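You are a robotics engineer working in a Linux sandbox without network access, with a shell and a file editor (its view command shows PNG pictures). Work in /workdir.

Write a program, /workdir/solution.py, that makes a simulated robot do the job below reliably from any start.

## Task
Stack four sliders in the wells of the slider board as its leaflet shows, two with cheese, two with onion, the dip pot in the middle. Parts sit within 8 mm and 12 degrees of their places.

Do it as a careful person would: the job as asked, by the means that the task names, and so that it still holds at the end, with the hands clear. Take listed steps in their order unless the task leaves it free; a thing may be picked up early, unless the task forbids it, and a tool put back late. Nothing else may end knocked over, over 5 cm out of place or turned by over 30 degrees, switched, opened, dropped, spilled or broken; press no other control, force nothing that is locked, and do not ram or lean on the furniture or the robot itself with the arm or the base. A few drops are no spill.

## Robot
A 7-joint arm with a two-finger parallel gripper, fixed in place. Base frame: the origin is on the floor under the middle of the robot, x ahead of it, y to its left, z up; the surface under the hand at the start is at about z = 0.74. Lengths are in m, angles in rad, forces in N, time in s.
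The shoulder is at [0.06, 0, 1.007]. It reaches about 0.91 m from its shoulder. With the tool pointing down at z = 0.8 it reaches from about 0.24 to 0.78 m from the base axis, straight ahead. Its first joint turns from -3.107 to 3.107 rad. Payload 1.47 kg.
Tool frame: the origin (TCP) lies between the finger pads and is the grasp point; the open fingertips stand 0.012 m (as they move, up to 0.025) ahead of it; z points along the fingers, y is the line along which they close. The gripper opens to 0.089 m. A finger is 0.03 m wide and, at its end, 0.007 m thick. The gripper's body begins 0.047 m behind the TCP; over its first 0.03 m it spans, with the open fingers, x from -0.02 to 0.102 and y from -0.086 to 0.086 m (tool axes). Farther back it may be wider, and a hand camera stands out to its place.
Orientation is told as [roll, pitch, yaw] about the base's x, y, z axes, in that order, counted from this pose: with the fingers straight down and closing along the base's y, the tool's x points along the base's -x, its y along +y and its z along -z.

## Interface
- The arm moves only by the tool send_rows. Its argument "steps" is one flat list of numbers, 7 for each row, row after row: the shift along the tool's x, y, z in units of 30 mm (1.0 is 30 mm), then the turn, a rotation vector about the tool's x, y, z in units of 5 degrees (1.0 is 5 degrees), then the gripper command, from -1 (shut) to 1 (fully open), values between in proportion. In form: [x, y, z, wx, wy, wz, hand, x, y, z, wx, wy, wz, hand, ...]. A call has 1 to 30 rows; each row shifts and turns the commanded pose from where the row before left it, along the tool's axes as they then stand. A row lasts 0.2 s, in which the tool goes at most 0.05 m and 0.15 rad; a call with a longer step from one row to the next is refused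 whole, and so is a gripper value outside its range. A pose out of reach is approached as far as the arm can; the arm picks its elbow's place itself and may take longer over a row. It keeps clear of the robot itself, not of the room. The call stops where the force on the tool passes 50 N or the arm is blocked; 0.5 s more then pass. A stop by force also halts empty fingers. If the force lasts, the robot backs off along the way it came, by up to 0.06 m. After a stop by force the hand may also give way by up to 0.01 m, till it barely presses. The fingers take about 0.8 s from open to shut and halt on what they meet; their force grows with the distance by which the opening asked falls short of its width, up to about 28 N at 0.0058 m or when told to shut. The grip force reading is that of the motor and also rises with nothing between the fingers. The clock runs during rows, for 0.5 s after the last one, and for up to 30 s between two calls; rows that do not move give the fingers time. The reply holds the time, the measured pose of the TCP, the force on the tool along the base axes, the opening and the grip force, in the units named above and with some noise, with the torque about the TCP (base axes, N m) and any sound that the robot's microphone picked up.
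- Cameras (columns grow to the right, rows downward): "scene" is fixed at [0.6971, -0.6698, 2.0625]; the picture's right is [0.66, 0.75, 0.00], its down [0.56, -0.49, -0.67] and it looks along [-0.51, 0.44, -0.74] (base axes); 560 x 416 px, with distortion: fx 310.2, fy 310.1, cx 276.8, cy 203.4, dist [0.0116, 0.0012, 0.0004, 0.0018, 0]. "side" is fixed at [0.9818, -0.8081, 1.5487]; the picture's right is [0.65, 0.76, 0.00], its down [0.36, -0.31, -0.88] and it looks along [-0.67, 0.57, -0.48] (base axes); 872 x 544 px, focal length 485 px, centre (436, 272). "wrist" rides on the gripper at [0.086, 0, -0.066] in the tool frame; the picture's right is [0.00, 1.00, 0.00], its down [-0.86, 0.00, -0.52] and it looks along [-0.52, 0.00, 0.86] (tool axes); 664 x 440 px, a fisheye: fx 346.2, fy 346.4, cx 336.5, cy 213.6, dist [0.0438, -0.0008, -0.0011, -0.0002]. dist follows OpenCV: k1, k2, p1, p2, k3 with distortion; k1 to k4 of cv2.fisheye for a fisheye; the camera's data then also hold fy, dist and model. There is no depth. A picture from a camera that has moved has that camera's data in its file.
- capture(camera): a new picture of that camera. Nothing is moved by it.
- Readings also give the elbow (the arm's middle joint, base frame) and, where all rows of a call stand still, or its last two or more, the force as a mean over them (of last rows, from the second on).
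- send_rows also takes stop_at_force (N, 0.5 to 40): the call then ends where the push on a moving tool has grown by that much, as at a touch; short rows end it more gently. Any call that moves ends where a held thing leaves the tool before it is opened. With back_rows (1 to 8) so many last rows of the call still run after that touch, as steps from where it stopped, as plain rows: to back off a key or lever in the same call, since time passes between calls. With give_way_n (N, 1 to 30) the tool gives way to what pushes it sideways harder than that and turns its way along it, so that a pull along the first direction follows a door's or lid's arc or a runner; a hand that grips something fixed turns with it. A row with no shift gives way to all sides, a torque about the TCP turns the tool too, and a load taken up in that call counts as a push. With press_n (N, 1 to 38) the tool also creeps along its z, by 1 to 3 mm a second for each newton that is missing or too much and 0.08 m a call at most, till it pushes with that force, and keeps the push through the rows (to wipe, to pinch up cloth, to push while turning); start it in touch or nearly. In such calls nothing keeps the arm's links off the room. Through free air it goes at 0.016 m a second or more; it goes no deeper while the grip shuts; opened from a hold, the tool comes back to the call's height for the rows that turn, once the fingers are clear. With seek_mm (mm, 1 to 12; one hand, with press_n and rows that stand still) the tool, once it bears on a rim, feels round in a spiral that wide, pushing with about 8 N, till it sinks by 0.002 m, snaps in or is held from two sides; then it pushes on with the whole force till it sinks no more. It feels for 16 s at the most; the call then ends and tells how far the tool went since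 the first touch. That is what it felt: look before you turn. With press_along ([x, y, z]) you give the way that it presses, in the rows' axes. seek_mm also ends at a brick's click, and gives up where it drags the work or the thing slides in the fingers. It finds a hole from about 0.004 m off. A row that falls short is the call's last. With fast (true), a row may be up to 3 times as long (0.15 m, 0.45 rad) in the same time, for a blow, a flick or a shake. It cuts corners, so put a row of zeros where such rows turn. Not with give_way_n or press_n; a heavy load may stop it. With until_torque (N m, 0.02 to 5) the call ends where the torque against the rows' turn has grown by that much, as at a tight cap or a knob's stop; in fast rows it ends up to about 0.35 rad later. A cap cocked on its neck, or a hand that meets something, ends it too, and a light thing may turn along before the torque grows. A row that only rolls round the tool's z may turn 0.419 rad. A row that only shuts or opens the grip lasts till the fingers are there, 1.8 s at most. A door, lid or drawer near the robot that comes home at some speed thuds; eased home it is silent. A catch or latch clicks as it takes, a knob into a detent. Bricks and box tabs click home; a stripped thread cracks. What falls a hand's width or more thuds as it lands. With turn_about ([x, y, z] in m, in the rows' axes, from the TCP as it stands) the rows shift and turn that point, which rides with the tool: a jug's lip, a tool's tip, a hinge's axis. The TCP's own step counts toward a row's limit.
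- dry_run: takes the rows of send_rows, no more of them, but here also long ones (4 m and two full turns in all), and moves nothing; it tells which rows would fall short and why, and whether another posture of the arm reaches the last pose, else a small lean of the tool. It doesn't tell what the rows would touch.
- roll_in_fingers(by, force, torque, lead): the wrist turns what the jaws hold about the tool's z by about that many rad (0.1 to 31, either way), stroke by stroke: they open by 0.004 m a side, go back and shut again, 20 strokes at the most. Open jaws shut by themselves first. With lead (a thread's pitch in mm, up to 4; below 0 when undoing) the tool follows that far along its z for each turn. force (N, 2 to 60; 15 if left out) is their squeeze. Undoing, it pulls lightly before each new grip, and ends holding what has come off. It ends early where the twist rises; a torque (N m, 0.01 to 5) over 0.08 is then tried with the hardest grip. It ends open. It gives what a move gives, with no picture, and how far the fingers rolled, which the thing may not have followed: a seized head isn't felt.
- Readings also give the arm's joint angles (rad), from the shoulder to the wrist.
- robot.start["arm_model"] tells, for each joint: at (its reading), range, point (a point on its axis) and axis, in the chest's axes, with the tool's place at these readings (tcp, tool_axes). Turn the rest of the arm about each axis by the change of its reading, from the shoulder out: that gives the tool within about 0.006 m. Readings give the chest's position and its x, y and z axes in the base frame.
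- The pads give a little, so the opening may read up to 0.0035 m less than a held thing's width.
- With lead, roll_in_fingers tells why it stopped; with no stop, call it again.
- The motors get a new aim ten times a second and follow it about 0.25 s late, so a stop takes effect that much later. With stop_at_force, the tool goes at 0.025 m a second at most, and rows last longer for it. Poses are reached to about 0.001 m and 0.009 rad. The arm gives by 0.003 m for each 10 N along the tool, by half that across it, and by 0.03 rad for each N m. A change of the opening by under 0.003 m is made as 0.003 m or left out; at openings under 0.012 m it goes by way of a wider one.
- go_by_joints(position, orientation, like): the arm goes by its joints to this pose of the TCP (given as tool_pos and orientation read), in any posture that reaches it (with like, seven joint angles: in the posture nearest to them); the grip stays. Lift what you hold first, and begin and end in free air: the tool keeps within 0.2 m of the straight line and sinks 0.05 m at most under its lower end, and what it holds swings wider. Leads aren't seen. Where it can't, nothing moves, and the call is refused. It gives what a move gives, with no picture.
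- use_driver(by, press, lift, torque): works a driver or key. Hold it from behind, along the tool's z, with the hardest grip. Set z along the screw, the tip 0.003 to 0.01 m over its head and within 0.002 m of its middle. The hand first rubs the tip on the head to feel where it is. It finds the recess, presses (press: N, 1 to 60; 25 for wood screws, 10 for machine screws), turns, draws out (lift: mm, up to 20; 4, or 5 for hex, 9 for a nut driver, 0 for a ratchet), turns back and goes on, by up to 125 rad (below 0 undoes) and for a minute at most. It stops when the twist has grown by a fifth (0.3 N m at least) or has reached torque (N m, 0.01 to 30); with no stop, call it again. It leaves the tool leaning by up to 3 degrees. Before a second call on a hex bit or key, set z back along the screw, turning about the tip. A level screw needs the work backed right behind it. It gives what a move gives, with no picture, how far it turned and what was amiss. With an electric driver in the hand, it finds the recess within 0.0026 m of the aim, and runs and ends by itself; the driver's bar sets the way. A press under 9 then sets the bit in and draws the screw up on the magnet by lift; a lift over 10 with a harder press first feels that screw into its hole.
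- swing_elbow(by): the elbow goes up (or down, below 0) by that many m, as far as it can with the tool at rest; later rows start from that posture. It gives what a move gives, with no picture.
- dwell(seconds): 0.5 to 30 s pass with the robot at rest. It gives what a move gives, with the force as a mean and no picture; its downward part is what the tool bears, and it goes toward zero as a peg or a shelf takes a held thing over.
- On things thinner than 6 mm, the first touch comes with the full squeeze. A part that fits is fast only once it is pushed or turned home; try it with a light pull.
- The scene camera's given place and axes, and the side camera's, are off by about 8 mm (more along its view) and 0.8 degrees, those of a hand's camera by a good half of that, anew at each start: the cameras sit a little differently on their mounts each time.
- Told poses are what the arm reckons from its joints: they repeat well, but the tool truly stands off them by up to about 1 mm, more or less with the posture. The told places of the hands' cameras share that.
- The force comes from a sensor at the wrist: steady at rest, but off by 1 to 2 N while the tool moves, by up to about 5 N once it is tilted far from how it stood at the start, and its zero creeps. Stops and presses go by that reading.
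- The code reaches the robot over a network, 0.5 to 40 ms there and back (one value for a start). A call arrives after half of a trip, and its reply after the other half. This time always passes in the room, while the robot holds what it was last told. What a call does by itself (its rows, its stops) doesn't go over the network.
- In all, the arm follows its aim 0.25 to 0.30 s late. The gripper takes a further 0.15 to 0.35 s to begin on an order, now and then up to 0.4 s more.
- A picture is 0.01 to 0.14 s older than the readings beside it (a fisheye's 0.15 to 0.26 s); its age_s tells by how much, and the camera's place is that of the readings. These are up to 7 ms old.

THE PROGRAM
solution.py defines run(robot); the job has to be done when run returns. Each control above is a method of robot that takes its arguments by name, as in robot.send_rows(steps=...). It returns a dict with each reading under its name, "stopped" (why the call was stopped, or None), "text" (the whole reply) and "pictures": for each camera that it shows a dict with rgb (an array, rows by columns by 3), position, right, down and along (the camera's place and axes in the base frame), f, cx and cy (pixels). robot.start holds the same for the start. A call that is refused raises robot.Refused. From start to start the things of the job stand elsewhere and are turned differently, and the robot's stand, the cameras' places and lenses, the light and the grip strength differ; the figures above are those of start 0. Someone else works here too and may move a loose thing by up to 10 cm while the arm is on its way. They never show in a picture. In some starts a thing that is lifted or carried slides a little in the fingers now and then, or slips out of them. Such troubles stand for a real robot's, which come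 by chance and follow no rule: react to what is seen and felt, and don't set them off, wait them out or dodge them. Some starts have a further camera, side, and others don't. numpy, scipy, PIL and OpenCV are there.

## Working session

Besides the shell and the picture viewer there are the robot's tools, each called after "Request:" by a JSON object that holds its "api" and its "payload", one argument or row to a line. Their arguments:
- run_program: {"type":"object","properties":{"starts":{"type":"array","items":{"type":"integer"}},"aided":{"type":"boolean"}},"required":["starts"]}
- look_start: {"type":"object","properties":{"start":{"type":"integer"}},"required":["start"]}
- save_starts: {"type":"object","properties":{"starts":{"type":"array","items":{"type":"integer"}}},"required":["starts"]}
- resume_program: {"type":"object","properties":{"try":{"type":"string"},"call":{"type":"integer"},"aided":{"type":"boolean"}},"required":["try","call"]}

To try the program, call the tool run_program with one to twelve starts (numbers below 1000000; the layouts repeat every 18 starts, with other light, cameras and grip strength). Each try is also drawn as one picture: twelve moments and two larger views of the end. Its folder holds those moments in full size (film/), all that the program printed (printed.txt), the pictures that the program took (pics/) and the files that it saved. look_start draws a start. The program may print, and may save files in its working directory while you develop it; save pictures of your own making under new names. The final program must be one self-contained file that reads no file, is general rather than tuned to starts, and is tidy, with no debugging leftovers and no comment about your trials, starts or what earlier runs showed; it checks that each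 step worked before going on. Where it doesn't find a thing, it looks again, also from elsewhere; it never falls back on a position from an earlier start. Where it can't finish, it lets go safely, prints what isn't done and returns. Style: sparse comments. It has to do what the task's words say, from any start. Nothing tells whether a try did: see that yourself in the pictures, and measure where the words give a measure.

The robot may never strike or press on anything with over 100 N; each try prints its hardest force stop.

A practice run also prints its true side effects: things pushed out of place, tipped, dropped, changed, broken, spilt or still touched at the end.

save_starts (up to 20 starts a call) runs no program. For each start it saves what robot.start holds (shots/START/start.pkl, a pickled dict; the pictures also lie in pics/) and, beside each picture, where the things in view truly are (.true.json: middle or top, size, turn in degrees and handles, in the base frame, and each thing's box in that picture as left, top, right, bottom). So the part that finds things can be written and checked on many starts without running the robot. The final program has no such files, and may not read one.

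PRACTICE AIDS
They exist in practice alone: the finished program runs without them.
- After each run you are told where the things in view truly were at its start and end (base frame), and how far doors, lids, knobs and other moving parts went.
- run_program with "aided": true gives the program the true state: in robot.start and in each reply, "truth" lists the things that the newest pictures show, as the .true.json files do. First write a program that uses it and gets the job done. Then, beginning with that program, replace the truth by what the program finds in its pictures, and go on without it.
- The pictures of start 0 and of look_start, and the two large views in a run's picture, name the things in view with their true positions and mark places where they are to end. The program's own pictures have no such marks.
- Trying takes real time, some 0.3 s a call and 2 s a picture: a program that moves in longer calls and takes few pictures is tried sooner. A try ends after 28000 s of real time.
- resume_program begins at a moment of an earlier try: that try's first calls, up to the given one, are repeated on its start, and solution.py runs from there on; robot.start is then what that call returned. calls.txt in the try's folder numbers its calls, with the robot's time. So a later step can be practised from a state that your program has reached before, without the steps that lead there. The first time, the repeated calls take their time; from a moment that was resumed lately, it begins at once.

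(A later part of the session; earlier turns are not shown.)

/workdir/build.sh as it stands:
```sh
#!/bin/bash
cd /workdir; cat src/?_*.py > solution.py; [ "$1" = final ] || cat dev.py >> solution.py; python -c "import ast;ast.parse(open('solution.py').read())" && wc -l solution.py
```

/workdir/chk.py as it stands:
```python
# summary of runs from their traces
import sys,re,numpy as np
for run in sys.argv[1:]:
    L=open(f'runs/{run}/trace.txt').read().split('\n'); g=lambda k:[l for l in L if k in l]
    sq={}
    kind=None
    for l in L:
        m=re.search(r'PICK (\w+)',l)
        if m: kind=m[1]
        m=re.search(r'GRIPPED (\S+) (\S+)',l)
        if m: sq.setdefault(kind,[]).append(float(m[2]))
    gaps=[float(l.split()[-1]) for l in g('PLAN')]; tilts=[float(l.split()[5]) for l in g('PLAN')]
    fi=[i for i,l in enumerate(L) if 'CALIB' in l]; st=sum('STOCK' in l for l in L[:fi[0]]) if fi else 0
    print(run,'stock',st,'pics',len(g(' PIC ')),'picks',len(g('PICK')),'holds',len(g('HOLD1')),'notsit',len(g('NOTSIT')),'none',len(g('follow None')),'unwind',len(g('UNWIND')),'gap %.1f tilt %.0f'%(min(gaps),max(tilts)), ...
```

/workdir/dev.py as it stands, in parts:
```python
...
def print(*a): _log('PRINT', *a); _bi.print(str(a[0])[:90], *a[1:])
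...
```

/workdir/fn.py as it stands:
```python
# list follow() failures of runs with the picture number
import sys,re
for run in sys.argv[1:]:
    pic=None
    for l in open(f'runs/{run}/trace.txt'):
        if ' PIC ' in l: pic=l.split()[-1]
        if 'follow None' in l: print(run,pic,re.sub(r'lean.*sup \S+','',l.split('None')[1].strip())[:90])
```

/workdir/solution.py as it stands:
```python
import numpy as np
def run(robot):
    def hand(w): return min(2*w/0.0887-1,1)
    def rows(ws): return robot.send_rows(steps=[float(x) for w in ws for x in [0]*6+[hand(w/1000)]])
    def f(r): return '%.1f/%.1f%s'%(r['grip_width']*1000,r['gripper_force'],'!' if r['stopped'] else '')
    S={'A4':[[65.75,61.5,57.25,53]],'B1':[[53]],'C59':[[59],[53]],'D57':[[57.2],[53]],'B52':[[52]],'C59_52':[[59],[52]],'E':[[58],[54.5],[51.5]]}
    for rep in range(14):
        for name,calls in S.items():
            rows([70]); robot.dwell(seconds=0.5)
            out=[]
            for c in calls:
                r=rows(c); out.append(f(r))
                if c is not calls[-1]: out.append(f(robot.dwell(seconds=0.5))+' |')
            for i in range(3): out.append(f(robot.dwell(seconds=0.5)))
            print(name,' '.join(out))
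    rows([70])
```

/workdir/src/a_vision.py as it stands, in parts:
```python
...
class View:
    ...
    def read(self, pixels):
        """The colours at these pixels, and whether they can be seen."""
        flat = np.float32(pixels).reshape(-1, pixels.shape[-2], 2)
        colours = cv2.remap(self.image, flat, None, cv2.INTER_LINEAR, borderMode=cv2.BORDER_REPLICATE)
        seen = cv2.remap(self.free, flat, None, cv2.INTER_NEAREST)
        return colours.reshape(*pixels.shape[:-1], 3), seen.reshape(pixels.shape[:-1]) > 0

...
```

Request:
{"api": "resume_program", "payload": {
  "try": "019_start18",
  "call": 77,
  "aided": true
}}

```text
start 18: the program ran to its end; ended at 928 s after 729 calls; force stops 0; side effects: none; picture: runs/020_start18/film.png
truly, at the start (base frame, m): slider board middle [0.455, 0.466, 0.748], turned -46.0 degrees; dip pot middle [0.524, 0.59, 0.755], turned -137.0 degrees; bun base middle [0.215, 0.48, 0.752], turned 138.0 degrees; grilled patty middle [0.417, 0.209, 0.751], turned 136.0 degrees; cheese square middle [0.477, 0.151, 0.751], turned -44.0 degrees; bun top middle [0.167, 0.568, 0.756], turned -107.0 degrees; bun base middle [0.271, 0.542, 0.752], turned -152.0 degrees; grilled patty middle [0.475, 0.269, 0.751], turned 171.0 degrees; cheese square middle [0.535, 0.21, 0.751], turned -38.0 degrees; bun top middle [0.247, 0.383, 0.752], turned 52.0 degrees; bun base middle [0.326, 0.604, 0.752], turned -82.0 degrees; grilled patty middle [0.344, 0.345, 0.747], turned -94.0 degrees; onion slice middle [0.593, 0.269, 0.752], turned -32.0 degrees; bun top middle [0.263, 0.66, 0.756], turned -122.0 degrees; bun base middle [0.381, 0.665, 0.752], turned -12.0 degrees; grilled patty middle [0.597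, 0.381, 0.751], turned -51.0 degrees
truly, at the end (base frame, m): slider board middle [0.455, 0.466, 0.748], turned -46.0 degrees; dip pot middle [0.455, 0.467, 0.767], turned -145.0 degrees; bun base middle [0.215, 0.48, 0.752], turned 138.0 degrees; grilled patty middle [0.417, 0.209, 0.751], turned 136.0 degrees; cheese square middle [0.477, 0.151, 0.751], turned -44.0 degrees; bun top middle [0.167, 0.568, 0.756], turned -107.0 degrees; bun base middle [0.271, 0.542, 0.752], turned -152.0 degrees; grilled patty middle [0.475, 0.269, 0.751], turned 171.0 degrees; cheese square middle [0.535, 0.21, 0.751], turned -38.0 degrees; bun top middle [0.247, 0.383, 0.752], turned 52.0 degrees; bun base middle [0.33, 0.608, 0.752], turned -78.0 degrees; grilled patty middle [0.344, 0.345, 0.747], turned -94.0 degrees; onion slice middle [0.593, 0.269, 0.752], turned -32.0 degrees; bun top middle [0.263, 0.66, 0.756], turned -122.0 degrees; bun base middle [0.381, 0.665, 0.752], turned -12.0 degrees; grilled patty middle [0.597, 0.381, 0.751], turned -51.0 degrees
1 | 55.1/5.2 55.1/4.7 55.1/4.8 55.1/4.8
B52 54.8/7.0 54.8/7.7 54.8/7.6 54.8/7.4
C59_52 58.9/0.0 58.9/0.0 | 54.8/8.3 54.8/8.4 54.8/7.8 54.8/8.3
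E 58.1/0.0 58.1/0.0 | 54.0/19.6 55.6/0.9 | 54.8/8.1 54.8/8.3 54.8/7.6 54.8/8.2
A4 55.1/5.1 55.1/4.8 55.1/4.9 55.1/5.0
B1 55.1/4.6 55.1/4.8 55.1/5.2 55.1/4.5
C59 59.1/0.0 59.1/0.1 | 55.1/4.8 55.1/4.5 55.1/5.4 55.1/4.8
D57 57.5/0.1 57.5/0.0 | 55.1/4.7 55.1/4.7 55.1/5.2 55.1/4.9
B52 54.8/7.4 54.8/7.1 54.8/7.3 54.8/7.3
C59_52 58.9/0.0 58.9/0.1 | 54.8/8.2 54.8/8.3 54.8/7.7 54.8/7.3
E 58.1/0.1 58.1/0.0 | 54.0/19.8 55.6/2.0 | 54.3/8.9 54.3/8.7 54.3/8.8 54.3/8.9
A4 55.1/4.7 55.1/4.1 55.1/4.2 55.1/3.9
B1 55.1/5.3 55.1/4.8 55.1/5.4 55.1/4.7
C59 59.1/0.1 59.1/0.1 | 54.8/5.5 54.8/5.5 54.8/5.5 54.8/5.8
D57 57.2/0.0 57.2/0.1 | 54.8/5.2 54.8/5.1 54.8/5.1 54.8/4.8
B52 54.8/7.5 54.8/7.2 54.8/7.8 54.8/7.8
C59_52 58.9/0.0 58.9/0.1 | 54.8/6.6 54.8/6.9 54.8/6.3 54.8/7.0
E 58.1/0.0 58.1/0.1 | 55.1/2.4 55.1/1.6 | 54.3/9.1 54.3/8.5 54.3/9.1 54.3/8.4
A4 55.1/4.5 55.1/4.6 55.1/4.8 55.1/4.4
B1 55.1/5.1 55.1/4.8 55.1/4.7 55.1/5.6
C59 59.1/0.0 59.1/0.0 | 55.1/5.7 55.1/5.1 55.1/5.7 55.1/5.5
D57 57.2/0.1 57.2/0.0 | 55.1/5.9 55.1/5.4 55.1/5.4 55.1/5.5
B52 54.8/6.9 54.8/7.7 54.8/6.6 54.8/6.5
C59_52 58.9/0.1 58.9/0.0 | 54.8/6.2 54.8/6.1 54.8/6.7 54.8/6.2
E 58.1/0.1 58.1/0.0 | 63.7/1.4! 55.6/0.7 | 54.3/8.3 54.3/8.3 54.3/8.4 54.3/8.4
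A4 55.1/3.7 55.1/4.1 55.1/4.4 55.1/4.4
B1 54.8/4.8 54.8/5.8 54.8/5.3 54.8/4.9
C59 59.1/0.0 59.1/0.0 | 54.8/4.5 54.8/4.2 54.8/5.4 54.8/4.9
D57 57.2/0.0 57.2/0.0 | 54.8/5.5 54.8/4.9 54.8/5.2 54.8/5.4
B52 54.8/7.0 54.8/7.4 54.8/7.3 54.8/7.0
C59_52 58.9/0.1 58.9/0.0 | 54.8/7.0 54.8/7.1 54.8/7.1 54.8/6.6
E 58.1/0.1 58.1/0.0 | 53.7/19.2 56.4/0.7 | 54.3/7.9 54.3/8.2 54.3/8.2 54.3/8.6
A4 54.8/5.0 54.8/5.9 54.8/5.1 54.8/5.8
B1 55.1/3.7 55.1/3.5 55.1/3.6 55.1/3.2
C59 58.9/0.1 58.9/0.0 | 54.8/5.5 54.8/5.1 54.8/4.8 54.8/4.9
D57 57.2/0.0 57.2/0.2 | 54.8/6.0 54.8/5.3 54.8/6.0 54.8/5.2
B52 54.8/7.3 54.8/6.9 54.8/7.3 54.8/6.6
C59_52 58.9/0.0 58.9/0.0 | 54.8/6.3 54.8/6.1 54.8/6.9 54.8/6.5
E 58.1/0.0 58.1/0.0 | 55.6/0.6 55.6/0.8 | 54.3/8.9 54.3/9.2 54.3/8.8 54.3/9.1
A4 55.1/4.3 55.1/4.5 55.1/4.2 55.1/3.9
B1 54.8/4.4 54.8/4.9 54.8/4.7 54.8/5.1
C59 59.1/0.0 59.1/0.1 | 54.8/5.3 54.8/5.1 54.8/5.9 54.8/5.0
D57 57.2/0.0 57.2/0.0 | 55.1/3.7 55.1/3.4 55.1/3.4 55.1/3.4
B52 54.8/6.3 54.8/6.6 54.8/6.2 54.8/6.8
C59_52 58.9/0.1 58.9/0.1 | 54.8/5.9 54.8/6.3 54.8/6.4 54.8/6.3
E 58.1/0.0 58.1/0.0 | 53.7/19.4 55.6/1.3 | 54.3/8.5 54.3/8.6 54.3/8.6 54.3/8.2
```

```bash
cd /workdir && python - <<'E'
import re,collections,numpy as np
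d=collections.defaultdict(list)
for l in open('runs/020_start18/printed.txt'):
    p=l.split()
    if len(p)<3: continue
    f=[float(x) for x in re.findall(r'/([\d.]+)',l)]
    d[p[0]].append((max(f),f[-1]))
for k,v in d.items(): v=np.array(v); print(k,len(v),'peak',v[:,0].max(),'final',v[:,1].min(),v[:,1].max())
E
cat > g2.py <<'E'
import numpy as np,time
def run(robot):
    def hand(w): return min(2*w/0.0887-1,1)
    def rows(ws,dz=0): return robot.send_rows(steps=[float(x) for w in ws for x in [0,0,dz,0,0,0,hand(w/1000)]])
    def f(r,t0): return '%.2f:%.1f/%.1f%s'%(r['time']-t0,r['grip_width']*1000,r['gripper_force'],'!' if r['stopped'] else '')
    dz=0.004
    for rep in range(4):
        for w0,w1 in ((70,53),(59,53),(70,54.3),(70,52)):
            rows([w0]); t0=robot.dwell(seconds=0.5)['time']; dz=-dz
            r=rows([w1],dz); out=[f(r,t0)]
            for i in range(7):
                time.sleep(0.08); out.append(f(robot.capture(camera='wrist'),t0))
            print(w0,w1,' '.join(out)); robot.dwell(seconds=2)
    rows([70])
E
cp g2.py solution.py
```

```text
A4 14 peak 5.9 final 3.9 5.8
B1 14 peak 6.0 final 3.2 5.7
C59 14 peak 6.0 final 4.5 6.0
D57 14 peak 6.0 final 3.4 5.5
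B52 14 peak 8.3 final 6.5 8.2
C59_52 14 peak 8.4 final 5.9 8.3
E 14 peak 20.3 final 8.2 9.5
```

Request:
{"api": "resume_program", "payload": {
  "try": "019_start18",
  "call": 77,
  "aided": true
}}

```text
start 18: the program crashed; ended at 105 s after 4 calls; force stops 0; side effects: sl heel2 is still touched; picture: runs/021_start18/film.png
truly, at the start (base frame, m): slider board middle [0.455, 0.466, 0.748], turned -46.0 degrees; dip pot middle [0.524, 0.59, 0.755], turned -137.0 degrees; bun base middle [0.215, 0.48, 0.752], turned 138.0 degrees; grilled patty middle [0.417, 0.209, 0.751], turned 136.0 degrees; cheese square middle [0.477, 0.151, 0.751], turned -44.0 degrees; bun top middle [0.167, 0.568, 0.756], turned -107.0 degrees; bun base middle [0.271, 0.542, 0.752], turned -152.0 degrees; grilled patty middle [0.475, 0.269, 0.751], turned 171.0 degrees; cheese square middle [0.535, 0.21, 0.751], turned -38.0 degrees; bun top middle [0.247, 0.383, 0.752], turned 52.0 degrees; bun base middle [0.326, 0.604, 0.752], turned -82.0 degrees; grilled patty middle [0.344, 0.345, 0.747], turned -94.0 degrees; onion slice middle [0.593, 0.269, 0.752], turned -32.0 degrees; bun top middle [0.263, 0.66, 0.756], turned -122.0 degrees; bun base middle [0.381, 0.665, 0.752], turned -12.0 degrees; grilled patty middle [0.597, 0.381, 0.751], turned -51.0 degrees
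truly, at the end (base frame, m): slider board middle [0.455, 0.466, 0.748], turned -46.0 degrees; dip pot middle [0.455, 0.467, 0.767], turned -145.0 degrees; bun base middle [0.215, 0.48, 0.752], turned 138.0 degrees; grilled patty middle [0.417, 0.209, 0.751], turned 136.0 degrees; cheese square middle [0.477, 0.151, 0.751], turned -44.0 degrees; bun top middle [0.167, 0.568, 0.756], turned -107.0 degrees; bun base middle [0.271, 0.542, 0.752], turned -152.0 degrees; grilled patty middle [0.475, 0.269, 0.751], turned 171.0 degrees; cheese square middle [0.535, 0.21, 0.751], turned -38.0 degrees; bun top middle [0.247, 0.383, 0.752], turned 52.0 degrees; bun base middle [0.326, 0.604, 0.752], turned -82.0 degrees; grilled patty middle [0.344, 0.345, 0.747], turned -94.0 degrees; onion slice middle [0.593, 0.269, 0.752], turned -32.0 degrees; bun top middle [0.263, 0.66, 0.756], turned -122.0 degrees; bun base middle [0.381, 0.665, 0.752], turned -12.0 degrees; grilled patty middle [0.597, 0.381, 0.751], turned -51.0 degrees
Traceback (most recent call last):
  File "solution.py", line 12, in run
    time.sleep(0.08); out.append(f(robot.capture(camera='wrist'),t0))
                                 ~^^^^^^^^^^^^^^^^^^^^^^^^^^^^^^^^^^
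  File "solution.py", line 5, in f
    def f(r,t0): return '%.2f:%.1f/%.1f%s'%(r['time']-t0,r['grip_width']*1000,r['gripper_force'],'!' if r['stopped'] else '')
                                            ~^^^^^^^^
KeyError: 'time'
```

```bash
cd /workdir && ./build.sh && python - <<'E'
import re,glob,collections,numpy as np
rows=collections.defaultdict(list)
for f in sorted(glob.glob('runs/01[4789]*/trace.txt')):
    seq=[];kind=None
    for l in open(f):
        m=re.search(r'PICK (\w+)',l)
        if m: kind=m[1]; seq=[]
        if 'settle_pose' in l: seq=[]
        m=re.search(r'F (\[.*?\]) w (\S+) (\S+) q \S+ \S+ \S+ \S+ \S+ \S+ \S+ (.*)',l)
        if m: seq.append((eval(m[1])[2],float(m[2])*1000,float(m[3]),m[4].strip()[:40]))
        if 'GRIPPED' in l: rows[kind].append((f[5:16],seq)); seq=[]
for k in ('base','top','patty','onion','cheese'):
    calm=[q for f,q in rows[k] if max(s[2] for s in q)<=8]; hunt=[q for f,q in rows[k] if max(s[2] for s in q)>8]
    for n,g in (('calm',calm),('hunt',hunt)):
        if g: print(k,n,len(g),'final w',np.percentile([q[-1][1] for q in g],[10,50,90]).round(1),'final f',np.percentile([q[-1][2] for q in g],[10,50,90]).round(1),'max Fz',np.percentile([max(s[0] for s in q) for q in g],[10,50,90]).round(1))
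E
```

```text
1071 solution.pyTraceback (most recent call last):
  File "<stdin>", line 13, in <module>
ValueError: max() iterable argument is empty
```

```bash
cd /workdir && cat > gs.py <<'E'
import re,glob,collections,sys,numpy as np
rows=collections.defaultdict(list)
for f in sorted(glob.glob(f'runs/{sys.argv[1]}/trace.txt')):
    seq=[];kind=None
    for l in open(f):
        m=re.search(r'PICK (\w+)',l)
        if m: kind=m[1]; seq=[]
        if 'settle_pose' in l: seq=[]
        m=re.search(r'F (\[.*?\]) w (\S+) (\S+) q',l)
        if m: seq.append((eval(m[1])[2],float(m[2])*1000,float(m[3])))
        if 'GRIPPED' in l and seq: rows[kind].append((f[5:16],seq)); seq=[]
for k in ('base','top','patty','onion','cheese'):
    calm=[q for f,q in rows[k] if max(s[2] for s in q)<=8]; hunt=[q for f,q in rows[k] if max(s[2] for s in q)>8]
    for n,g in (('calm',calm),('hunt',hunt)):
        if g: print(k,n,len(g),'final w',np.percentile([q[-1][1] for q in g],[10,50,90]).round(1),'final f',np.percentile([q[-1][2] for q in g],[0,10,50,90,100]).round(1),'max Fz',np.percentile([max(s[0] for s in q) for q in g],[10,50,90]).round(1))
E
python gs.py '01[4789]*'
```

```text
base calm 103 final w [54.5 55.1 55.3] final f [2.7 3.2 4.1 5.3 6.6] max Fz [0.2 0.6 1.1]
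base hunt 7 final w [54.4 54.5 55. ] final f [2.6 2.8 3.5 5.5 5.8] max Fz [0.2 0.6 1.1]
top calm 97 final w [54.4 55.  55.3] final f [2.1 2.9 3.9 4.8 5.9] max Fz [0.1 0.5 1.5]
top hunt 9 final w [54.1 54.8 55.1] final f [ 2.3  2.4  3.7  8.5 21.1] max Fz [0.3 0.4 1.5]
patty calm 102 final w [54.  54.4 54.8] final f [2.9 3.4 4.3 5.4 6.2] max Fz [0.4 0.9 2.3]
patty hunt 4 final w [52.9 54.2 55.9] final f [ 2.5  3.2  6.2 17.3 21.5] max Fz [0.2 1.8 3.2]
onion calm 53 final w [47.6 48.  48.3] final f [3.4 3.7 4.5 5.6 6.1] max Fz [0.2 0.9 2.3]
onion hunt 1 final w [44.5 44.5 44.5] final f [19.3 19.3 19.3 19.3 19.3] max Fz [2.3 2.3 2.3]
cheese calm 52 final w [43.5 43.6 43.7] final f [2.  2.8 3.6 4.2 4.9] max Fz [0.  0.3 1.4]
cheese hunt 1 final w [43.6 43.6 43.6] final f [4.4 4.4 4.4 4.4 4.4] max Fz [-0.1 -0.1 -0.1]
```

```bash
cd /workdir && python - <<'E'
p='src/d_arm.py'; s=open(p).read()
i=s.index("    def close(self, width):")
s=s[:i]+'''    def settle_grip(self):
        steady = 0
        for _ in range(12):
            width, squeeze = self.width, self.squeeze
            self.wait()
            steady = steady + 1 if abs(self.width - width) < 0.0007 and abs(self.squeeze - squeeze) < 2 else 0
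            if steady >= (2 if 1.5 < self.squeeze < 8 else 4):
                return

    def close(self, width):
        """Close gently; a grip that comes out hard is taken anew."""
        openings = np.linspace((self.hand + 1) * WIDEST / 2, width, 5)
        for attempt in range(3):
            if attempt:
                self.release(openings[0])
            self.open_to(width)
            self.send([[0] * 6 + [2 * opening / WIDEST - 1] for opening in openings[1:]])
            self.settle_grip()
            if self.squeeze < 14:
                return
'''
open(p,'w').write(s)
E
./build.sh
```

```text
1078 solution.py
```

Request:
{"api": "run_program", "payload": {
  "starts": [27,28,29,30,31,32,33,34,35],
  "aided": true
}}

```text
start 27: the program ran to its end; ended at 648 s after 480 calls; force stops 0; side effects: none; picture: runs/022_start27/film.png
truly, at the start (base frame, m): slider board middle [0.451, 0.493, 0.748], turned 132.0 degrees; dip pot middle [0.274, 0.406, 0.755], turned -12.0 degrees; bun base middle [0.18, 0.45, 0.752], turned 136.0 degrees; grilled patty middle [0.48, 0.257, 0.751], turned 80.0 degrees; cheese square middle [0.497, 0.167, 0.751], turned -46.0 degrees; bun top middle [0.12, 0.509, 0.756], turned 136.0 degrees; bun base middle [0.238, 0.51, 0.752], turned -154.0 degrees; grilled patty middle [0.321, 0.331, 0.747], turned -175.0 degrees; cheese square middle [0.557, 0.225, 0.751], turned -40.0 degrees; bun top middle [0.178, 0.568, 0.756], turned -174.0 degrees; bun base middle [0.296, 0.569, 0.752], turned -84.0 degrees; grilled patty middle [0.559, 0.343, 0.751], turned -156.0 degrees; onion slice middle [0.617, 0.283, 0.752], turned -34.0 degrees; bun top middle [0.236, 0.628, 0.756], turned -124.0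 degrees; bun base middle [0.354, 0.628, 0.752], turned -14.0 degrees; grilled patty middle [0.618, 0.401, 0.751], turned -121.0 degrees
truly, at the end (base frame, m): slider board middle [0.451, 0.493, 0.748], turned 132.0 degrees; dip pot middle [0.45, 0.493, 0.767], turned -33.0 degrees; bun base middle [0.377, 0.498, 0.76], turned 102.0 degrees; grilled patty middle [0.446, 0.421, 0.775], turned 90.0 degrees; cheese square middle [0.447, 0.419, 0.784], turned -48.0 degrees; bun top middle [0.377, 0.497, 0.799], turned 94.0 degrees; bun base middle [0.455, 0.567, 0.76], turned 169.0 degrees; grilled patty middle [0.378, 0.498, 0.775], turned 174.0 degrees; cheese square middle [0.378, 0.498, 0.784], turned -49.0 degrees; bun top middle [0.456, 0.566, 0.801], turned 149.0 degrees; bun base middle [0.446, 0.42, 0.76], turned -118.0 degrees; grilled patty middle [0.524, 0.489, 0.775], turned -149.0 degrees; onion slice middle [0.525, 0.489, 0.785], turned -19.0 degrees; bun top middle [0.447, 0.42, 0.799], turned -157.0 degrees; bun base middle [0.524, 0.489, 0.76], turned -22.0 degrees; grilled patty middle [0.454, 0.566, 0.775], turned -123.0 degrees
Trying again: the board is no longer where it was seen.
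Done: four sliders and the dip pot are on the board.

start 28: the program ran to its end; ended at 632 s after 476 calls; force stops 0; side effects: none; picture: runs/022_start28/film.png
truly, at the start (base frame, m): slider board middle [0.311, 0.562, 0.748], turned -52.0 degrees; dip pot middle [0.178, 0.496, 0.755], turned -59.0 degrees; bun base middle [0.108, 0.431, 0.748], turned 138.0 degrees; grilled patty middle [0.311, 0.321, 0.751], turned 137.0 degrees; cheese square middle [0.372, 0.264, 0.751], turned -43.0 degrees; bun top middle [-0.014, 0.578, 0.756], turned 136.0 degrees; bun base middle [0.067, 0.542, 0.752], turned -137.0 degrees; grilled patty middle [0.24, 0.409, 0.747], turned 81.0 degrees; cheese square middle [0.429, 0.324, 0.751], turned -37.0 degrees; bun top middle [0.044, 0.637, 0.756], turned -174.0 degrees; bun base middle [0.162, 0.638, 0.752], turned -84.0 degrees; grilled patty middle [0.407, 0.426, 0.751], turned -80.0 degrees; onion slice middle [0.485, 0.385, 0.752], turned -31.0 degrees; bun top middle [0.102, 0.696, 0.756], turned -124.0 degrees; bun base middle [0.22, 0.697, 0.752], turned -14.0 degrees; grilled patty middle [0.481, 0.503, 0.751], turned -118.0 degrees
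truly, at the end (base frame, m): slider board middle [0.311, 0.562, 0.748], turned -52.0 degrees; dip pot middle [0.311, 0.562, 0.767], turned -97.0 degrees; bun base middle [0.302, 0.49, 0.76], turned 94.0 degrees; grilled patty middle [0.237, 0.57, 0.775], turned 123.0 degrees; cheese square middle [0.303, 0.489, 0.784], turned -52.0 degrees; bun top middle [0.238, 0.571, 0.799], turned 76.0 degrees; bun base middle [0.238, 0.572, 0.76], turned 172.0 degrees; grilled patty middle [0.301, 0.489, 0.775], turned 47.0 degrees; cheese square middle [0.238, 0.572, 0.784], turned -51.0 degrees; bun top middle [0.32, 0.636, 0.801], turned 133.0 degrees; bun base middle [0.32, 0.636, 0.76], turned -128.0 degrees; grilled patty middle [0.384, 0.554, 0.775], turned -93.0 degrees; onion slice middle [0.384, 0.554, 0.785], turned -39.0 degrees; bun top middle [0.303, 0.49, 0.799], turned -175.0 degrees; bun base middle [0.384, 0.554, 0.76], turned -53.0 degrees; grilled patty middle [0.319, 0.636, 0.775], turned -124.0 degrees
Trying again: the patty slipped out of the fingers.
Trying again: the patty is no longer where it was seen.
Done: four sliders and the dip pot are on the board.

start 29: the program ran to its end; ended at 574 s after 435 calls; force stops 0; side effects: none; picture: runs/022_start29/film.png
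truly, at the start (base frame, m): slider board middle [0.366, 0.451, 0.748], turned -48.0 degrees; dip pot middle [0.237, 0.222, 0.755], turned -180.0 degrees; bun base middle [0.093, 0.438, 0.752], turned 135.0 degrees; grilled patty middle [0.343, 0.192, 0.751], turned 137.0 degrees; cheese square middle [0.404, 0.134, 0.751], turned -43.0 degrees; bun top middle [0.034, 0.498, 0.756], turned 135.0 degrees; bun base middle [0.163, 0.325, 0.748], turned 115.0 degrees; grilled patty middle [0.399, 0.252, 0.751], turned 172.0 degrees; cheese square middle [0.461, 0.195, 0.751], turned -37.0 degrees; bun top middle [0.095, 0.568, 0.756], turned 71.0 degrees; bun base middle [0.173, 0.518, 0.752], turned 31.0 degrees; grilled patty middle [0.279, 0.335, 0.747], turned 149.0 degrees; onion slice middle [0.517, 0.255, 0.752], turned -31.0 degrees; bun top middle [0.166, 0.634, 0.756], turned -66.0 degrees; bun base middle [0.27, 0.613, 0.752], turned -15.0 degrees; grilled patty middle [0.513, 0.373, 0.751], turned -118.0 degrees
truly, at the end (base frame, m): slider board middle [0.366, 0.451, 0.748], turned -48.0 degrees; dip pot middle [0.366, 0.451, 0.767], turned 172.0 degrees; bun base middle [0.293, 0.455, 0.76], turned 92.0 degrees; grilled patty middle [0.363, 0.378, 0.775], turned 145.0 degrees; cheese square middle [0.363, 0.378, 0.784], turned -48.0 degrees; bun top middle [0.292, 0.455, 0.799], turned 84.0 degrees; bun base middle [0.362, 0.378, 0.76], turned 86.0 degrees; grilled patty middle [0.292, 0.456, 0.775], turned 177.0 degrees; cheese square middle [0.293, 0.455, 0.784], turned -48.0 degrees; bun top middle [0.362, 0.378, 0.799], turned 27.0 degrees; bun base middle [0.37, 0.525, 0.76], turned -5.0 degrees; grilled patty middle [0.439, 0.448, 0.775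], turned 135.0 degrees; onion slice middle [0.44, 0.448, 0.785], turned -17.0 degrees; bun top middle [0.44, 0.449, 0.801], turned -104.0 degrees; bun base middle [0.44, 0.448, 0.76], turned -45.0 degrees; grilled patty middle [0.37, 0.525, 0.775], turned -116.0 degrees
Done: four sliders and the dip pot are on the board.

start 30: the program ran to its end; ended at 650 s after 504 calls; force stops 0; side effects: none; picture: runs/022_start30/film.png
truly, at the start (base frame, m): slider board middle [0.307, 0.556, 0.748], turned -47.0 degrees; dip pot middle [0.252, 0.411, 0.755], turned 154.0 degrees; bun base middle [0.181, 0.47, 0.748], turned 168.0 degrees; grilled patty middle [0.323, 0.346, 0.751], turned 136.0 degrees; cheese square middle [0.384, 0.288, 0.751], turned -44.0 degrees; bun top middle [0.077, 0.589, 0.756], turned 42.0 degrees; bun base middle [0.152, 0.644, 0.752], turned -158.0 degrees; grilled patty middle [0.38, 0.406, 0.751], turned 171.0 degrees; cheese square middle [0.441, 0.348, 0.751], turned -38.0 degrees; bun top middle [0.072, 0.681, 0.756], turned 34.0 degrees; bun base middle [0.213, 0.7, 0.752], turned -88.0 degrees; grilled patty middle [0.438, 0.466, 0.751], turned -154.0 degrees; onion slice middle [0.498, 0.408, 0.752], turned -32.0 degrees; bun top middle [0.157, 0.762, 0.756], turned -128.0 degrees; bun base middle [0.275, 0.756, 0.752], turned -18.0 degrees; grilled patty middle [0.618, 0.402, 0.747], turned 124.0 degrees
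truly, at the end (base frame, m): slider board middle [0.308, 0.556, 0.748], turned -47.0 degrees; dip pot middle [0.307, 0.557, 0.767], turned 132.0 degrees; bun base middle [0.381, 0.554, 0.76], turned 135.0 degrees; grilled patty middle [0.382, 0.555, 0.775], turned 126.0 degrees; cheese square middle [0.304, 0.483, 0.784], turned -47.0 degrees; bun top middle [0.304, 0.484, 0.799], turned -3.0 degrees; bun base middle [0.304, 0.484, 0.76], turned 164.0 degrees; grilled patty middle [0.234, 0.56, 0.775], turned 163.0 degrees; cheese square middle [0.235, 0.559, 0.784], turned -48.0 degrees; bun top middle [0.234, 0.56, 0.799], turned -4.0 degrees; bun base middle [0.236, 0.56, 0.76], turned -123.0 degrees; grilled patty middle [0.312, 0.629, 0.775], turned -162.0 degrees; onion slice middle [0.311, 0.63, 0.785], turned -32.0 degrees; bun top middle [0.381, 0.554, 0.801], turned -170.0 degrees; bun base middle [0.31, 0.63, 0.76], turned -49.0 degrees; grilled patty middle [0.304, 0.483, 0.775], turned 124.0 degrees
Trying again: the bun top slipped out of the fingers.
Trying again: the bun top is no longer where it was seen.
Trying again: the bun top slipped out of the fingers.
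Done: four sliders and the dip pot are on the board.

start 31: the program ran to its end; ended at 639 s after 505 calls; force stops 0; side effects: none; picture: runs/022_start31/film.png
truly, at the start (base frame, m): slider board middle [0.354, 0.45, 0.748], turned -48.0 degrees; dip pot middle [0.272, 0.295, 0.755], turned 145.0 degrees; bun base middle [0.102, 0.437, 0.752], turned 137.0 degrees; grilled patty middle [0.31, 0.18, 0.751], turned 135.0 degrees; cheese square middle [0.37, 0.121, 0.751], turned -45.0 degrees; bun top middle [0.088, 0.544, 0.756], turned 28.0 degrees; bun base middle [0.159, 0.497, 0.752], turned -153.0 degrees; grilled patty middle [0.369, 0.239, 0.751], turned 170.0 degrees; cheese square middle [0.428, 0.18, 0.751], turned -39.0 degrees; bun top middle [0.168, 0.343, 0.752], turned 133.0 degrees; bun base middle [0.216, 0.557, 0.752], turned -83.0 degrees; grilled patty middle [0.427, 0.298, 0.751], turned -155.0 degrees; onion slice middle [0.487, 0.239, 0.752], turned -33.0 degrees; bun top middle [0.155, 0.615, 0.756], turned -123.0 degrees; bun base middle [0.273, 0.618, 0.752], turned -13.0 degrees; grilled patty middle [0.486, 0.357, 0.751], turned -120.0 degrees
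truly, at the end (base frame, m): slider board middle [0.354, 0.45, 0.748], turned -48.0 degrees; dip pot middle [0.354, 0.45, 0.767], turned 133.0 degrees; bun base middle [0.281, 0.454, 0.76], turned 94.0 degrees; grilled patty middle [0.349, 0.378, 0.775], turned 143.0 degrees; cheese square middle [0.35, 0.378, 0.784], turned -49.0 degrees; bun top middle [0.281, 0.455, 0.799], turned -17.0 degrees; bun base middle [0.359, 0.524, 0.76], turned 169.0 degrees; grilled patty middle [0.427, 0.447, 0.775], turned 174.0 degrees; cheese square middle [0.281, 0.455, 0.784], turned -48.0 degrees; bun top middle [0.427, 0.447, 0.801], turned 102.0 degrees; bun base middle [0.35, 0.378, 0.76], turned -116.0 degrees; grilled patty middle [0.28, 0.453, 0.775], turned -152.0 degrees; onion slice middle [0.427, 0.446, 0.785], turned -20.0 degrees; bun top middle [0.351, 0.377, 0.799], turned -163.0 degrees; bun base middle [0.428, 0.447, 0.76], turned -50.0 degrees; grilled patty middle [0.359, 0.523, 0.775], turned -118.0 degrees
Trying again: the patty slipped out of the fingers.
Trying again: the patty is no longer where it was seen.
Trying again: the onion slipped out of the fingers.
Done: four sliders and the dip pot are on the board.

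start 32: the program ran to its end; ended at 599 s after 454 calls; force stops 0; side effects: none; picture: runs/022_start32/film.png
truly, at the start (base frame, m): slider board middle [0.428, 0.526, 0.748], turned -43.0 degrees; dip pot middle [0.222, 0.35, 0.755], turned -161.0 degrees; bun base middle [0.174, 0.519, 0.752], turned 132.0 degrees; grilled patty middle [0.256, 0.424, 0.747], turned -112.0 degrees; cheese square middle [0.455, 0.201, 0.751], turned -44.0 degrees; bun top middle [0.118, 0.581, 0.756], turned 132.0 degrees; bun base middle [0.236, 0.575, 0.752], turned -158.0 degrees; grilled patty middle [0.334, 0.356, 0.747], turned -100.0 degrees; cheese square middle [0.513, 0.26, 0.751], turned -38.0 degrees; bun top middle [0.179, 0.637, 0.756], turned -178.0 degrees; bun base middle [0.297, 0.63, 0.752], turned -88.0 degrees; grilled patty middle [0.511, 0.378, 0.751], turned -154.0 degrees; onion slice middle [0.571, 0.32, 0.752], turned -32.0 degrees; bun top middle [0.241, 0.693, 0.756], turned -128.0 degrees; bun base middle [0.359, 0.686, 0.752], turned -18.0 degrees; grilled patty middle [0.568, 0.438, 0.751], turned -119.0 degrees
truly, at the end (base frame, m): slider board middle [0.428, 0.526, 0.748], turned -43.0 degrees; dip pot middle [0.428, 0.527, 0.767], turned -178.0 degrees; bun base middle [0.355, 0.524, 0.76], turned 105.0 degrees; grilled patty middle [0.355, 0.524, 0.775], turned -129.0 degrees; cheese square middle [0.432, 0.452, 0.784], turned -44.0 degrees; bun top middle [0.355, 0.523, 0.799], turned 95.0 degrees; bun base middle [0.425, 0.6, 0.76], turned 176.0 degrees; grilled patty middle [0.432, 0.452, 0.775], turned -106.0 degrees; cheese square middle [0.356, 0.524, 0.784], turned -43.0 degrees; bun top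 middle [0.425, 0.601, 0.801], turned 149.0 degrees; bun base middle [0.432, 0.454, 0.76], turned -111.0 degrees; grilled patty middle [0.501, 0.529, 0.775], turned -147.0 degrees; onion slice middle [0.502, 0.53, 0.785], turned -16.0 degrees; bun top middle [0.432, 0.454, 0.799], turned -160.0 degrees; bun base middle [0.502, 0.53, 0.76], turned -45.0 degrees; grilled patty middle [0.425, 0.6, 0.775], turned -113.0 degrees
Trying again: the bun base is no longer where it was seen.
Done: four sliders and the dip pot are on the board.

start 33: the program ran to its end; ended at 15 s after 10 calls; force stops 0; side effects: none; picture: runs/022_start33/film.png
truly, at the start (base frame, m): slider board middle [0.458, 0.561, 0.748], turned -46.0 degrees; dip pot middle [0.306, 0.5, 0.755], turned 128.0 degrees; bun base middle [0.226, 0.444, 0.748], turned 61.0 degrees; grilled patty middle [0.343, 0.433, 0.747], turned 138.0 degrees; cheese square middle [0.485, 0.244, 0.751], turned -45.0 degrees; bun top middle [0.126, 0.572, 0.756], turned 135.0 degrees; bun base middle [0.244, 0.572, 0.752], turned -155.0 degrees; grilled patty middle [0.484, 0.362, 0.751], turned 170.0 degrees; cheese square middle [0.543, 0.303, 0.751], turned -39.0 degrees; bun top middle [0.185, 0.631, 0.756], turned -175.0 degrees; bun base middle [0.303, 0.631, 0.752], turned -85.0 degrees; grilled patty middle [0.543, 0.421, 0.751], turned -155.0 degrees; onion slice middle [0.602, 0.362, 0.752], turned -33.0 degrees; bun top middle [0.243, 0.69, 0.756], turned -125.0 degrees; bun base middle [0.361, 0.69, 0.752], turned -15.0 degrees; grilled patty middle [0.601, 0.48, 0.751], turned -120.0 degrees
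truly, at the end (base frame, m): slider board middle [0.458, 0.561, 0.748], turned -46.0 degrees; dip pot middle [0.306, 0.5, 0.755], turned 128.0 degrees; bun base middle [0.226, 0.444, 0.748], turned 61.0 degrees; grilled patty middle [0.343, 0.433, 0.747], turned 138.0 degrees; cheese square middle [0.485, 0.244, 0.751], turned -45.0 degrees; bun top middle [0.126, 0.572, 0.756], turned 135.0 degrees; bun base middle [0.244, 0.572, 0.752], turned -155.0 degrees; grilled patty middle [0.484, 0.362, 0.751], turned 170.0 degrees; cheese square middle [0.543, 0.303, 0.751], turned -39.0 degrees; bun top middle [0.185, 0.631, 0.756], turned -175.0 degrees; bun base middle [0.303, 0.631, 0.752], turned -85.0 degrees; grilled patty middle [0.543, 0.421, 0.751], turned -155.0 degrees; onion slice middle [0.602, 0.362, 0.752], turned -33.0 degrees; bun top middle [0.243, 0.69, 0.756], turned -125.0 degrees; bun base middle [0.361, 0.69, 0.752], turned -15.0 degrees; grilled patty middle [0.601, 0.48, 0.751], turned -120.0 degrees
Leaving out a view: the arm was held up (None).
Leaving out a view: the arm was held up (None).
Leaving out a view: the arm was held up (None).
Leaving out a view: the arm was held up (None).
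Leaving out a view: the arm was held up (None).
Leaving out a view: the arm was held up (None).
Stopping: the board was not found.
Not done: 1 x dip pot, 4 x bun base, 4 x patty, 2 x onion, 2 x cheese, 4 x bun top

start 34: the program ran to its end; ended at 638 s after 482 calls; force stops 0; side effects: none; picture: runs/022_start34/film.png
truly, at the start (base frame, m): slider board middle [0.419, 0.43, 0.748], turned -41.0 degrees; dip pot middle [0.24, 0.289, 0.755], turned -148.0 degrees; bun base middle [0.153, 0.409, 0.752], turned 138.0 degrees; grilled patty middle [0.319, 0.322, 0.747], turned 39.0 degrees; cheese square middle [0.444, 0.111, 0.751], turned -45.0 degrees; bun top middle [0.09, 0.465, 0.756], turned 138.0 degrees; bun base middle [0.208, 0.471, 0.752], turned -152.0 degrees; grilled patty middle [0.412, 0.183, 0.751], turned -66.0 degrees; cheese square middle [0.502, 0.17, 0.751], turned -39.0 degrees; bun top middle [0.146, 0.527, 0.756], turned -172.0 degrees; bun base middle [0.264, 0.532, 0.752], turned -82.0 degrees; grilled patty middle [0.501, 0.288, 0.751], turned -155.0 degrees; onion slice middle [0.561, 0.229, 0.752], turned -33.0 degrees; bun top middle [0.246, 0.652, 0.756], turned -44.0 degrees; bun base middle [0.319, 0.594, 0.752], turned -12.0 degrees; grilled patty middle [0.56, 0.347, 0.751], turned -120.0 degrees
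truly, at the end (base frame, m): slider board middle [0.419, 0.43, 0.748], turned -41.0 degrees; dip pot middle [0.419, 0.43, 0.767], turned -157.0 degrees; bun base middle [0.347, 0.426, 0.76], turned 106.0 degrees; grilled patty middle [0.415, 0.503, 0.775], turned 37.0 degrees; cheese square middle [0.424, 0.357, 0.784], turned -41.0 degrees; bun top middle [0.414, 0.503, 0.801], turned 100.0 degrees; bun base middle [0.424, 0.357, 0.76], turned 177.0 degrees; grilled patty middle [0.493, 0.435, 0.775], turned -15.0 degrees; cheese square middle [0.346, 0.426, 0.784], turned -41.0 degrees; bun top middle [0.424, 0.358, 0.799], turned 155.0 degrees; bun base middle [0.416, 0.504, 0.76], turned -104.0 degrees; grilled patty middle [0.346, 0.426, 0.775], turned -140.0 degrees; onion slice middle [0.493, 0.435, 0.785], turned -8.0 degrees; bun top middle [0.346, 0.426, 0.799], turned -93.0 degrees; bun base middle [0.493, 0.435, 0.76], turned -30.0 degrees; grilled patty middle [0.424, 0.357, 0.775], turned -106.0 degrees
Trying again: the bun base is no longer where it was seen.
Trying again: the cheese slipped out of the fingers.
Done: four sliders and the dip pot are on the board.

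start 35: the program ran to its end; ended at 593 s after 451 calls; force stops 0; side effects: none; picture: runs/022_start35/film.png
truly, at the start (base frame, m): slider board middle [0.287, 0.528, 0.748], turned -47.0 degrees; dip pot middle [0.157, 0.424, 0.755], turned 34.0 degrees; bun base middle [0.217, 0.351, 0.748], turned 39.0 degrees; grilled patty middle [0.284, 0.304, 0.751], turned 135.0 degrees; cheese square middle [0.343, 0.244, 0.751], turned -45.0 degrees; bun top middle [0.019, 0.597, 0.756], turned 137.0 degrees; bun base middle [0.137, 0.6, 0.752], turned -153.0 degrees; grilled patty middle [0.343, 0.362, 0.751], turned 170.0 degrees; cheese square middle [0.402, 0.303, 0.751], turned -39.0 degrees; bun top middle [0.076, 0.658, 0.756], turned -173.0 degrees; bun base middle [0.194, 0.661, 0.752], turned -83.0 degrees; grilled patty middle [0.401, 0.421, 0.751], turned -155.0 degrees; onion slice middle [0.461, 0.362, 0.752], turned -33.0 degrees; bun top middle [0.132, 0.718, 0.756], turned -123.0 degrees; bun base middle [0.25, 0.722, 0.752], turned -13.0 degrees; grilled patty middle [0.444, 0.225, 0.747], turned 32.0 degrees
truly, at the end (base frame, m): slider board middle [0.287, 0.528, 0.748], turned -47.0 degrees; dip pot middle [0.287, 0.528, 0.767], turned -1.0 degrees; bun base middle [0.285, 0.454, 0.76], turned -6.0 degrees; grilled patty middle [0.361, 0.525, 0.775], turned 124.0 degrees; cheese square middle [0.286, 0.454, 0.784], turned -47.0 degrees; bun top middle [0.214, 0.531, 0.799], turned 91.0 degrees; bun base middle [0.214, 0.531, 0.76], turned 167.0 degrees; grilled patty middle [0.214, 0.531, 0.775], turned 161.0 degrees; cheese square middle [0.215, 0.53, 0.784], turned -47.0 degrees; bun top middle [0.285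, 0.454, 0.799], turned 142.0 degrees; bun base middle [0.361, 0.525, 0.76], turned -119.0 degrees; grilled patty middle [0.29, 0.602, 0.775], turned -163.0 degrees; onion slice middle [0.361, 0.525, 0.785], turned -33.0 degrees; bun top middle [0.362, 0.525, 0.801], turned -165.0 degrees; bun base middle [0.291, 0.601, 0.76], turned -61.0 degrees; grilled patty middle [0.284, 0.454, 0.775], turned 45.0 degrees
Trying again: the bun top is no longer where it was seen.
Done: four sliders and the dip pot are on the board.
```

```bash
cd /workdir && cut -c1-220 runs/022_start33/trace.txt; cat runs/022_start33/calls.txt | head -12; grep -B12 'board is no longer' runs/022_start27/trace.txt | cut -c1-170; python chk.py 022_start{27..32} 022_start{34,35}; python fn.py 022_start{27..35}
```

```text
   0.0    . 1 [0.5059, -0.0314, 1.0631] [-0.002, 0.0, 0.0] F [0.0, 0.0, 0.0] w 0.0889 0.0 q 1.5 -0.6 -1.2 1.9 -0.6 1.5 -2.7 
   0.0 UNWIND [1.531, -0.621, -1.218, 1.85, -0.579, 1.541, -2.737]
   2.4    . 2 [0.4921, -0.0306, 1.0466] [0.002, 0.0, 0.89] F [-0.1, -0.4, 0.1] w 0.0889 0.0 q 2.4 -1.8 -0.5 1.8 -1.6 2.7 -3.1 
   2.4 PRINT Leaving out a view: the arm was held up (None).
   3.1    . 3 [0.4923, -0.0304, 1.0471] [0.0, 0.004, 0.89] F [0.0, -0.1, -0.1] w 0.0889 0.0 q 2.4 -1.8 -0.5 1.8 -1.6 2.7 -3.1 
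   3.1 PRINT Leaving out a view: the arm was held up (None).
   3.9    . 4 [0.4922, -0.0304, 1.0471] [0.0, 0.004, 0.89] F [0.0, -0.1, -0.2] w 0.0889 0.0 q 2.4 -1.8 -0.5 1.8 -1.6 2.7 -3.1 
   3.9 PRINT Leaving out a view: the arm was held up (None).
   4.6    . 5 [0.4922, -0.0304, 1.0471] [0.0, 0.004, 0.89] F [-0.1, 0.0, -0.3] w 0.0889 0.0 q 2.4 -1.8 -0.5 1.8 -1.6 2.7 -3.1 
   4.6 PRINT Leaving out a view: the arm was held up (None).
   7.0    . 6 [0.3395, -0.3313, 1.0461] [0.009, 0.002, 0.087] F [0.3, -0.2, 0.1] w 0.0889 0.0 q 1.6 -1.8 -0.5 1.8 -1.6 2.7 -3.1 
   7.7    . 7 [0.3396, -0.3312, 1.0461] [0.005, 0.003, 0.089] F [-0.1, 0.1, -0.1] w 0.0889 0.0 q 1.6 -1.8 -0.5 1.8 -1.6 2.7 -3.1 
   7.7 PRINT Leaving out a view: the arm was held up (None).
  10.9    . 8 [0.4914, -0.0312, 1.0459] [0.002, 0.007, 0.888] F [-0.1, 0.2, 0.1] w 0.0889 0.0 q 2.4 -1.8 -0.5 1.8 -1.5 2.6 -3.1 
  13.4    . 9 [0.3799, 0.2883, 1.0452] [0.007, 0.005, 1.689] F [-0.2, -0.1, 0.2] w 0.0889 0.0 q 3.1 -1.7 -0.6 1.8 -1.4 2.5 -3.1 
  14.9    . 10 [0.3803, 0.2874, 1.0453] [0.005, 0.005, 1.688] F [-0.1, 0.0, 0.0] w 0.0889 0.1 q 3.1 -1.7 -0.6 1.8 -1.4 2.5 -3.1 
  14.9 PRINT Leaving out a view: the arm was held up (None).
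  14.9 PRINT Stopping: the board was not found.
  14.9 PRINT Not done: 1 x dip pot, 4 x bun base, 4 x patty, 2 x onion, 2 x cheese, 4 x bun top
  14.9 CPU 0.22931905200000008
1 0.1 s capture
2 2.4 s send_rows
3 3.1 s send_rows
4 3.9 s send_rows
5 4.6 s send_rows
6 7.0 s send_rows
7 7.7 s send_rows
8 10.9 s send_rows
9 13.4 s send_rows
10 14.9 s send_rows
 217.6    . 158 [0.6196, 0.4001, 0.7739] [-0.003, 0.209, -2.517] F [-0.4, -0.6, 1.2] w 0.0547 4.3 q 0.8 0.9 -0.3 1.4 0.3 0.7 -0.2 
 218.6    . 159 [0.6197, 0.4001, 0.7738] [-0.003, 0.209, -2.517] F [0.1, -0.3, 2.1] w 0.0547 4.8 q 0.8 0.9 -0.3 1.4 0.3 0.7 -0.2 
 219.7    . 160 [0.6196, 0.4001, 0.7738] [-0.003, 0.209, -2.517] F [0.4, -0.1, 2.3] w 0.0547 5.6 q 0.8 0.9 -0.3 1.4 0.3 0.7 -0.2 
 219.7 GRIPPED 0.0547 5.6
 219.7 PLACE (1, 1) patty [455.5, 565.7, 767.5] lean 0.0 sup 0.00 ERR [-162.5, 165.7, 23.5] tilt 0
 221.0    . 161 [0.6199, 0.4, 0.8262] [-0.003, 0.209, -2.517] F [0.5, -0.2, -0.6] w 0.0547 4.9 q 0.9 0.8 -0.3 1.4 0.3 0.8 -0.2 
 223.6    . 162 [0.4565, 0.5648, 0.8264] [0.0, 0.208, -2.417] F [0.1, -0.1, -0.5] w 0.0547 4.1 q 1.2 0.8 -0.3 1.4 0.2 0.8 0.1 
 225.1    . 163 [0.4564, 0.5659, 0.8096] [-0.002, 0.208, -2.417] F [-0.1, -0.2, -0.5] w 0.0547 4.3 q 1.2 0.8 -0.3 1.4 0.2 0.7 0.1 
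 226.2    . 164 [0.4564, 0.5659, 0.81] [-0.002, 0.21, -2.417] F [-0.2, -0.3, -0.4] w 0.0547 4.5 q 1.2 0.8 -0.3 1.4 0.2 0.8 0.1 
 226.2 PIC 33
 226.2 HOLD0 patty [456.0, 566.1, 781.6] lean 0.1 sup 0.93 ERR [0.9, 0.1, 1.6] tilt 0
 226.2 HOLD1 patty [456.3, 565.7, 781.0] lean 0.1 sup 0.72 ERR [1.3, -0.3, 1.0] tilt 0
 226.2 PRINT Trying again: the board is no longer where it was seen.
022_start27 stock 17 pics 91 picks 18 holds 18 notsit 3 none 0 unwind 0 gap 6.3 tilt 12 pot 4.7-4.7 base 3.1-5.1 patty 2.4-5.6 onion 3.1-4.9 cheese 3.2-4.4 top 1.9-4.4
022_start28 stock 17 pics 89 picks 19 holds 17 notsit 0 none 1 unwind 1 gap 8.0 tilt 16 pot 4.6-4.6 base 3.0-3.9 patty 4.0-5.2 onion 3.6-4.9 cheese 3.8-4.0 top 3.7-4.4
022_start29 stock 17 pics 79 picks 17 holds 17 notsit 0 none 0 unwind 0 gap 8.7 tilt 16 pot 7.9-7.9 base 4.3-5.6 patty 4.3-6.3 onion 4.8-5.2 cheese 3.0-3.7 top 2.9-6.2
022_start30 stock 17 pics 93 picks 20 holds 17 notsit 0 none 1 unwind 1 gap 5.9 tilt 34 pot 8.7-8.7 base 2.5-4.9 patty 2.8-4.7 onion 4.0-4.4 cheese 3.6-3.6 top 2.7-4.6
022_start31 stock 17 pics 93 picks 20 holds 17 notsit 1 none 1 unwind 0 gap 6.0 tilt 2 pot 9.8-9.8 base 3.4-6.4 patty 4.0-6.2 onion 4.6-5.8 cheese 3.8-4.6 top 2.7-4.4
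022_start32 stock 17 pics 84 picks 18 holds 17 notsit 0 none 1 unwind 0 gap 6.0 tilt 22 pot 8.0-8.0 base 3.9-5.9 patty 4.5-6.0 onion 4.3-4.5 cheese 3.4-4.1 top 2.9-5.7
022_start34 stock 17 pics 89 picks 19 holds 17 notsit 0 none 1 unwind 1 gap 6.4 tilt 18 pot 10.3-10.3 base 3.4-5.9 patty 3.6-6.0 onion 2.4-4.1 cheese 3.2-3.9 top 3.6-6.0
022_start35 stock 17 pics 84 picks 18 holds 17 notsit 0 none 1 unwind 0 gap 7.0 tilt 22 pot 7.6-7.6 base 2.5-5.9 patty 3.7-4.5 onion 4.4-5.4 cheese 3.1-3.9 top 3.4-5.6
022_start28 41 patty [240.2, 410.6, 742.9]  ERR [50.2, -65.4, 2.9] tilt 0
022_start30 80 top [371.4, 559.2, 770.2]  ERR [-9.6, 5.2, -18.3] tilt 0
022_start31 48 patty [366.8, 502.6, 784.1]  ERR [9.5, -21.5, 16.0] tilt 0
022_start32 28 base [174.1, 518.8, 743.6]  ERR [-48.9, -51.2, -0.4] tilt 0
022_start34 16 base [263.5, 532.3, 742.9]  ERR [11.5, -28.7, -1.1] tilt 0
022_start35 72 top [18.9, 596.7, 744.8]  ERR [-49.1, -20.3, 1.3] tilt 0
```

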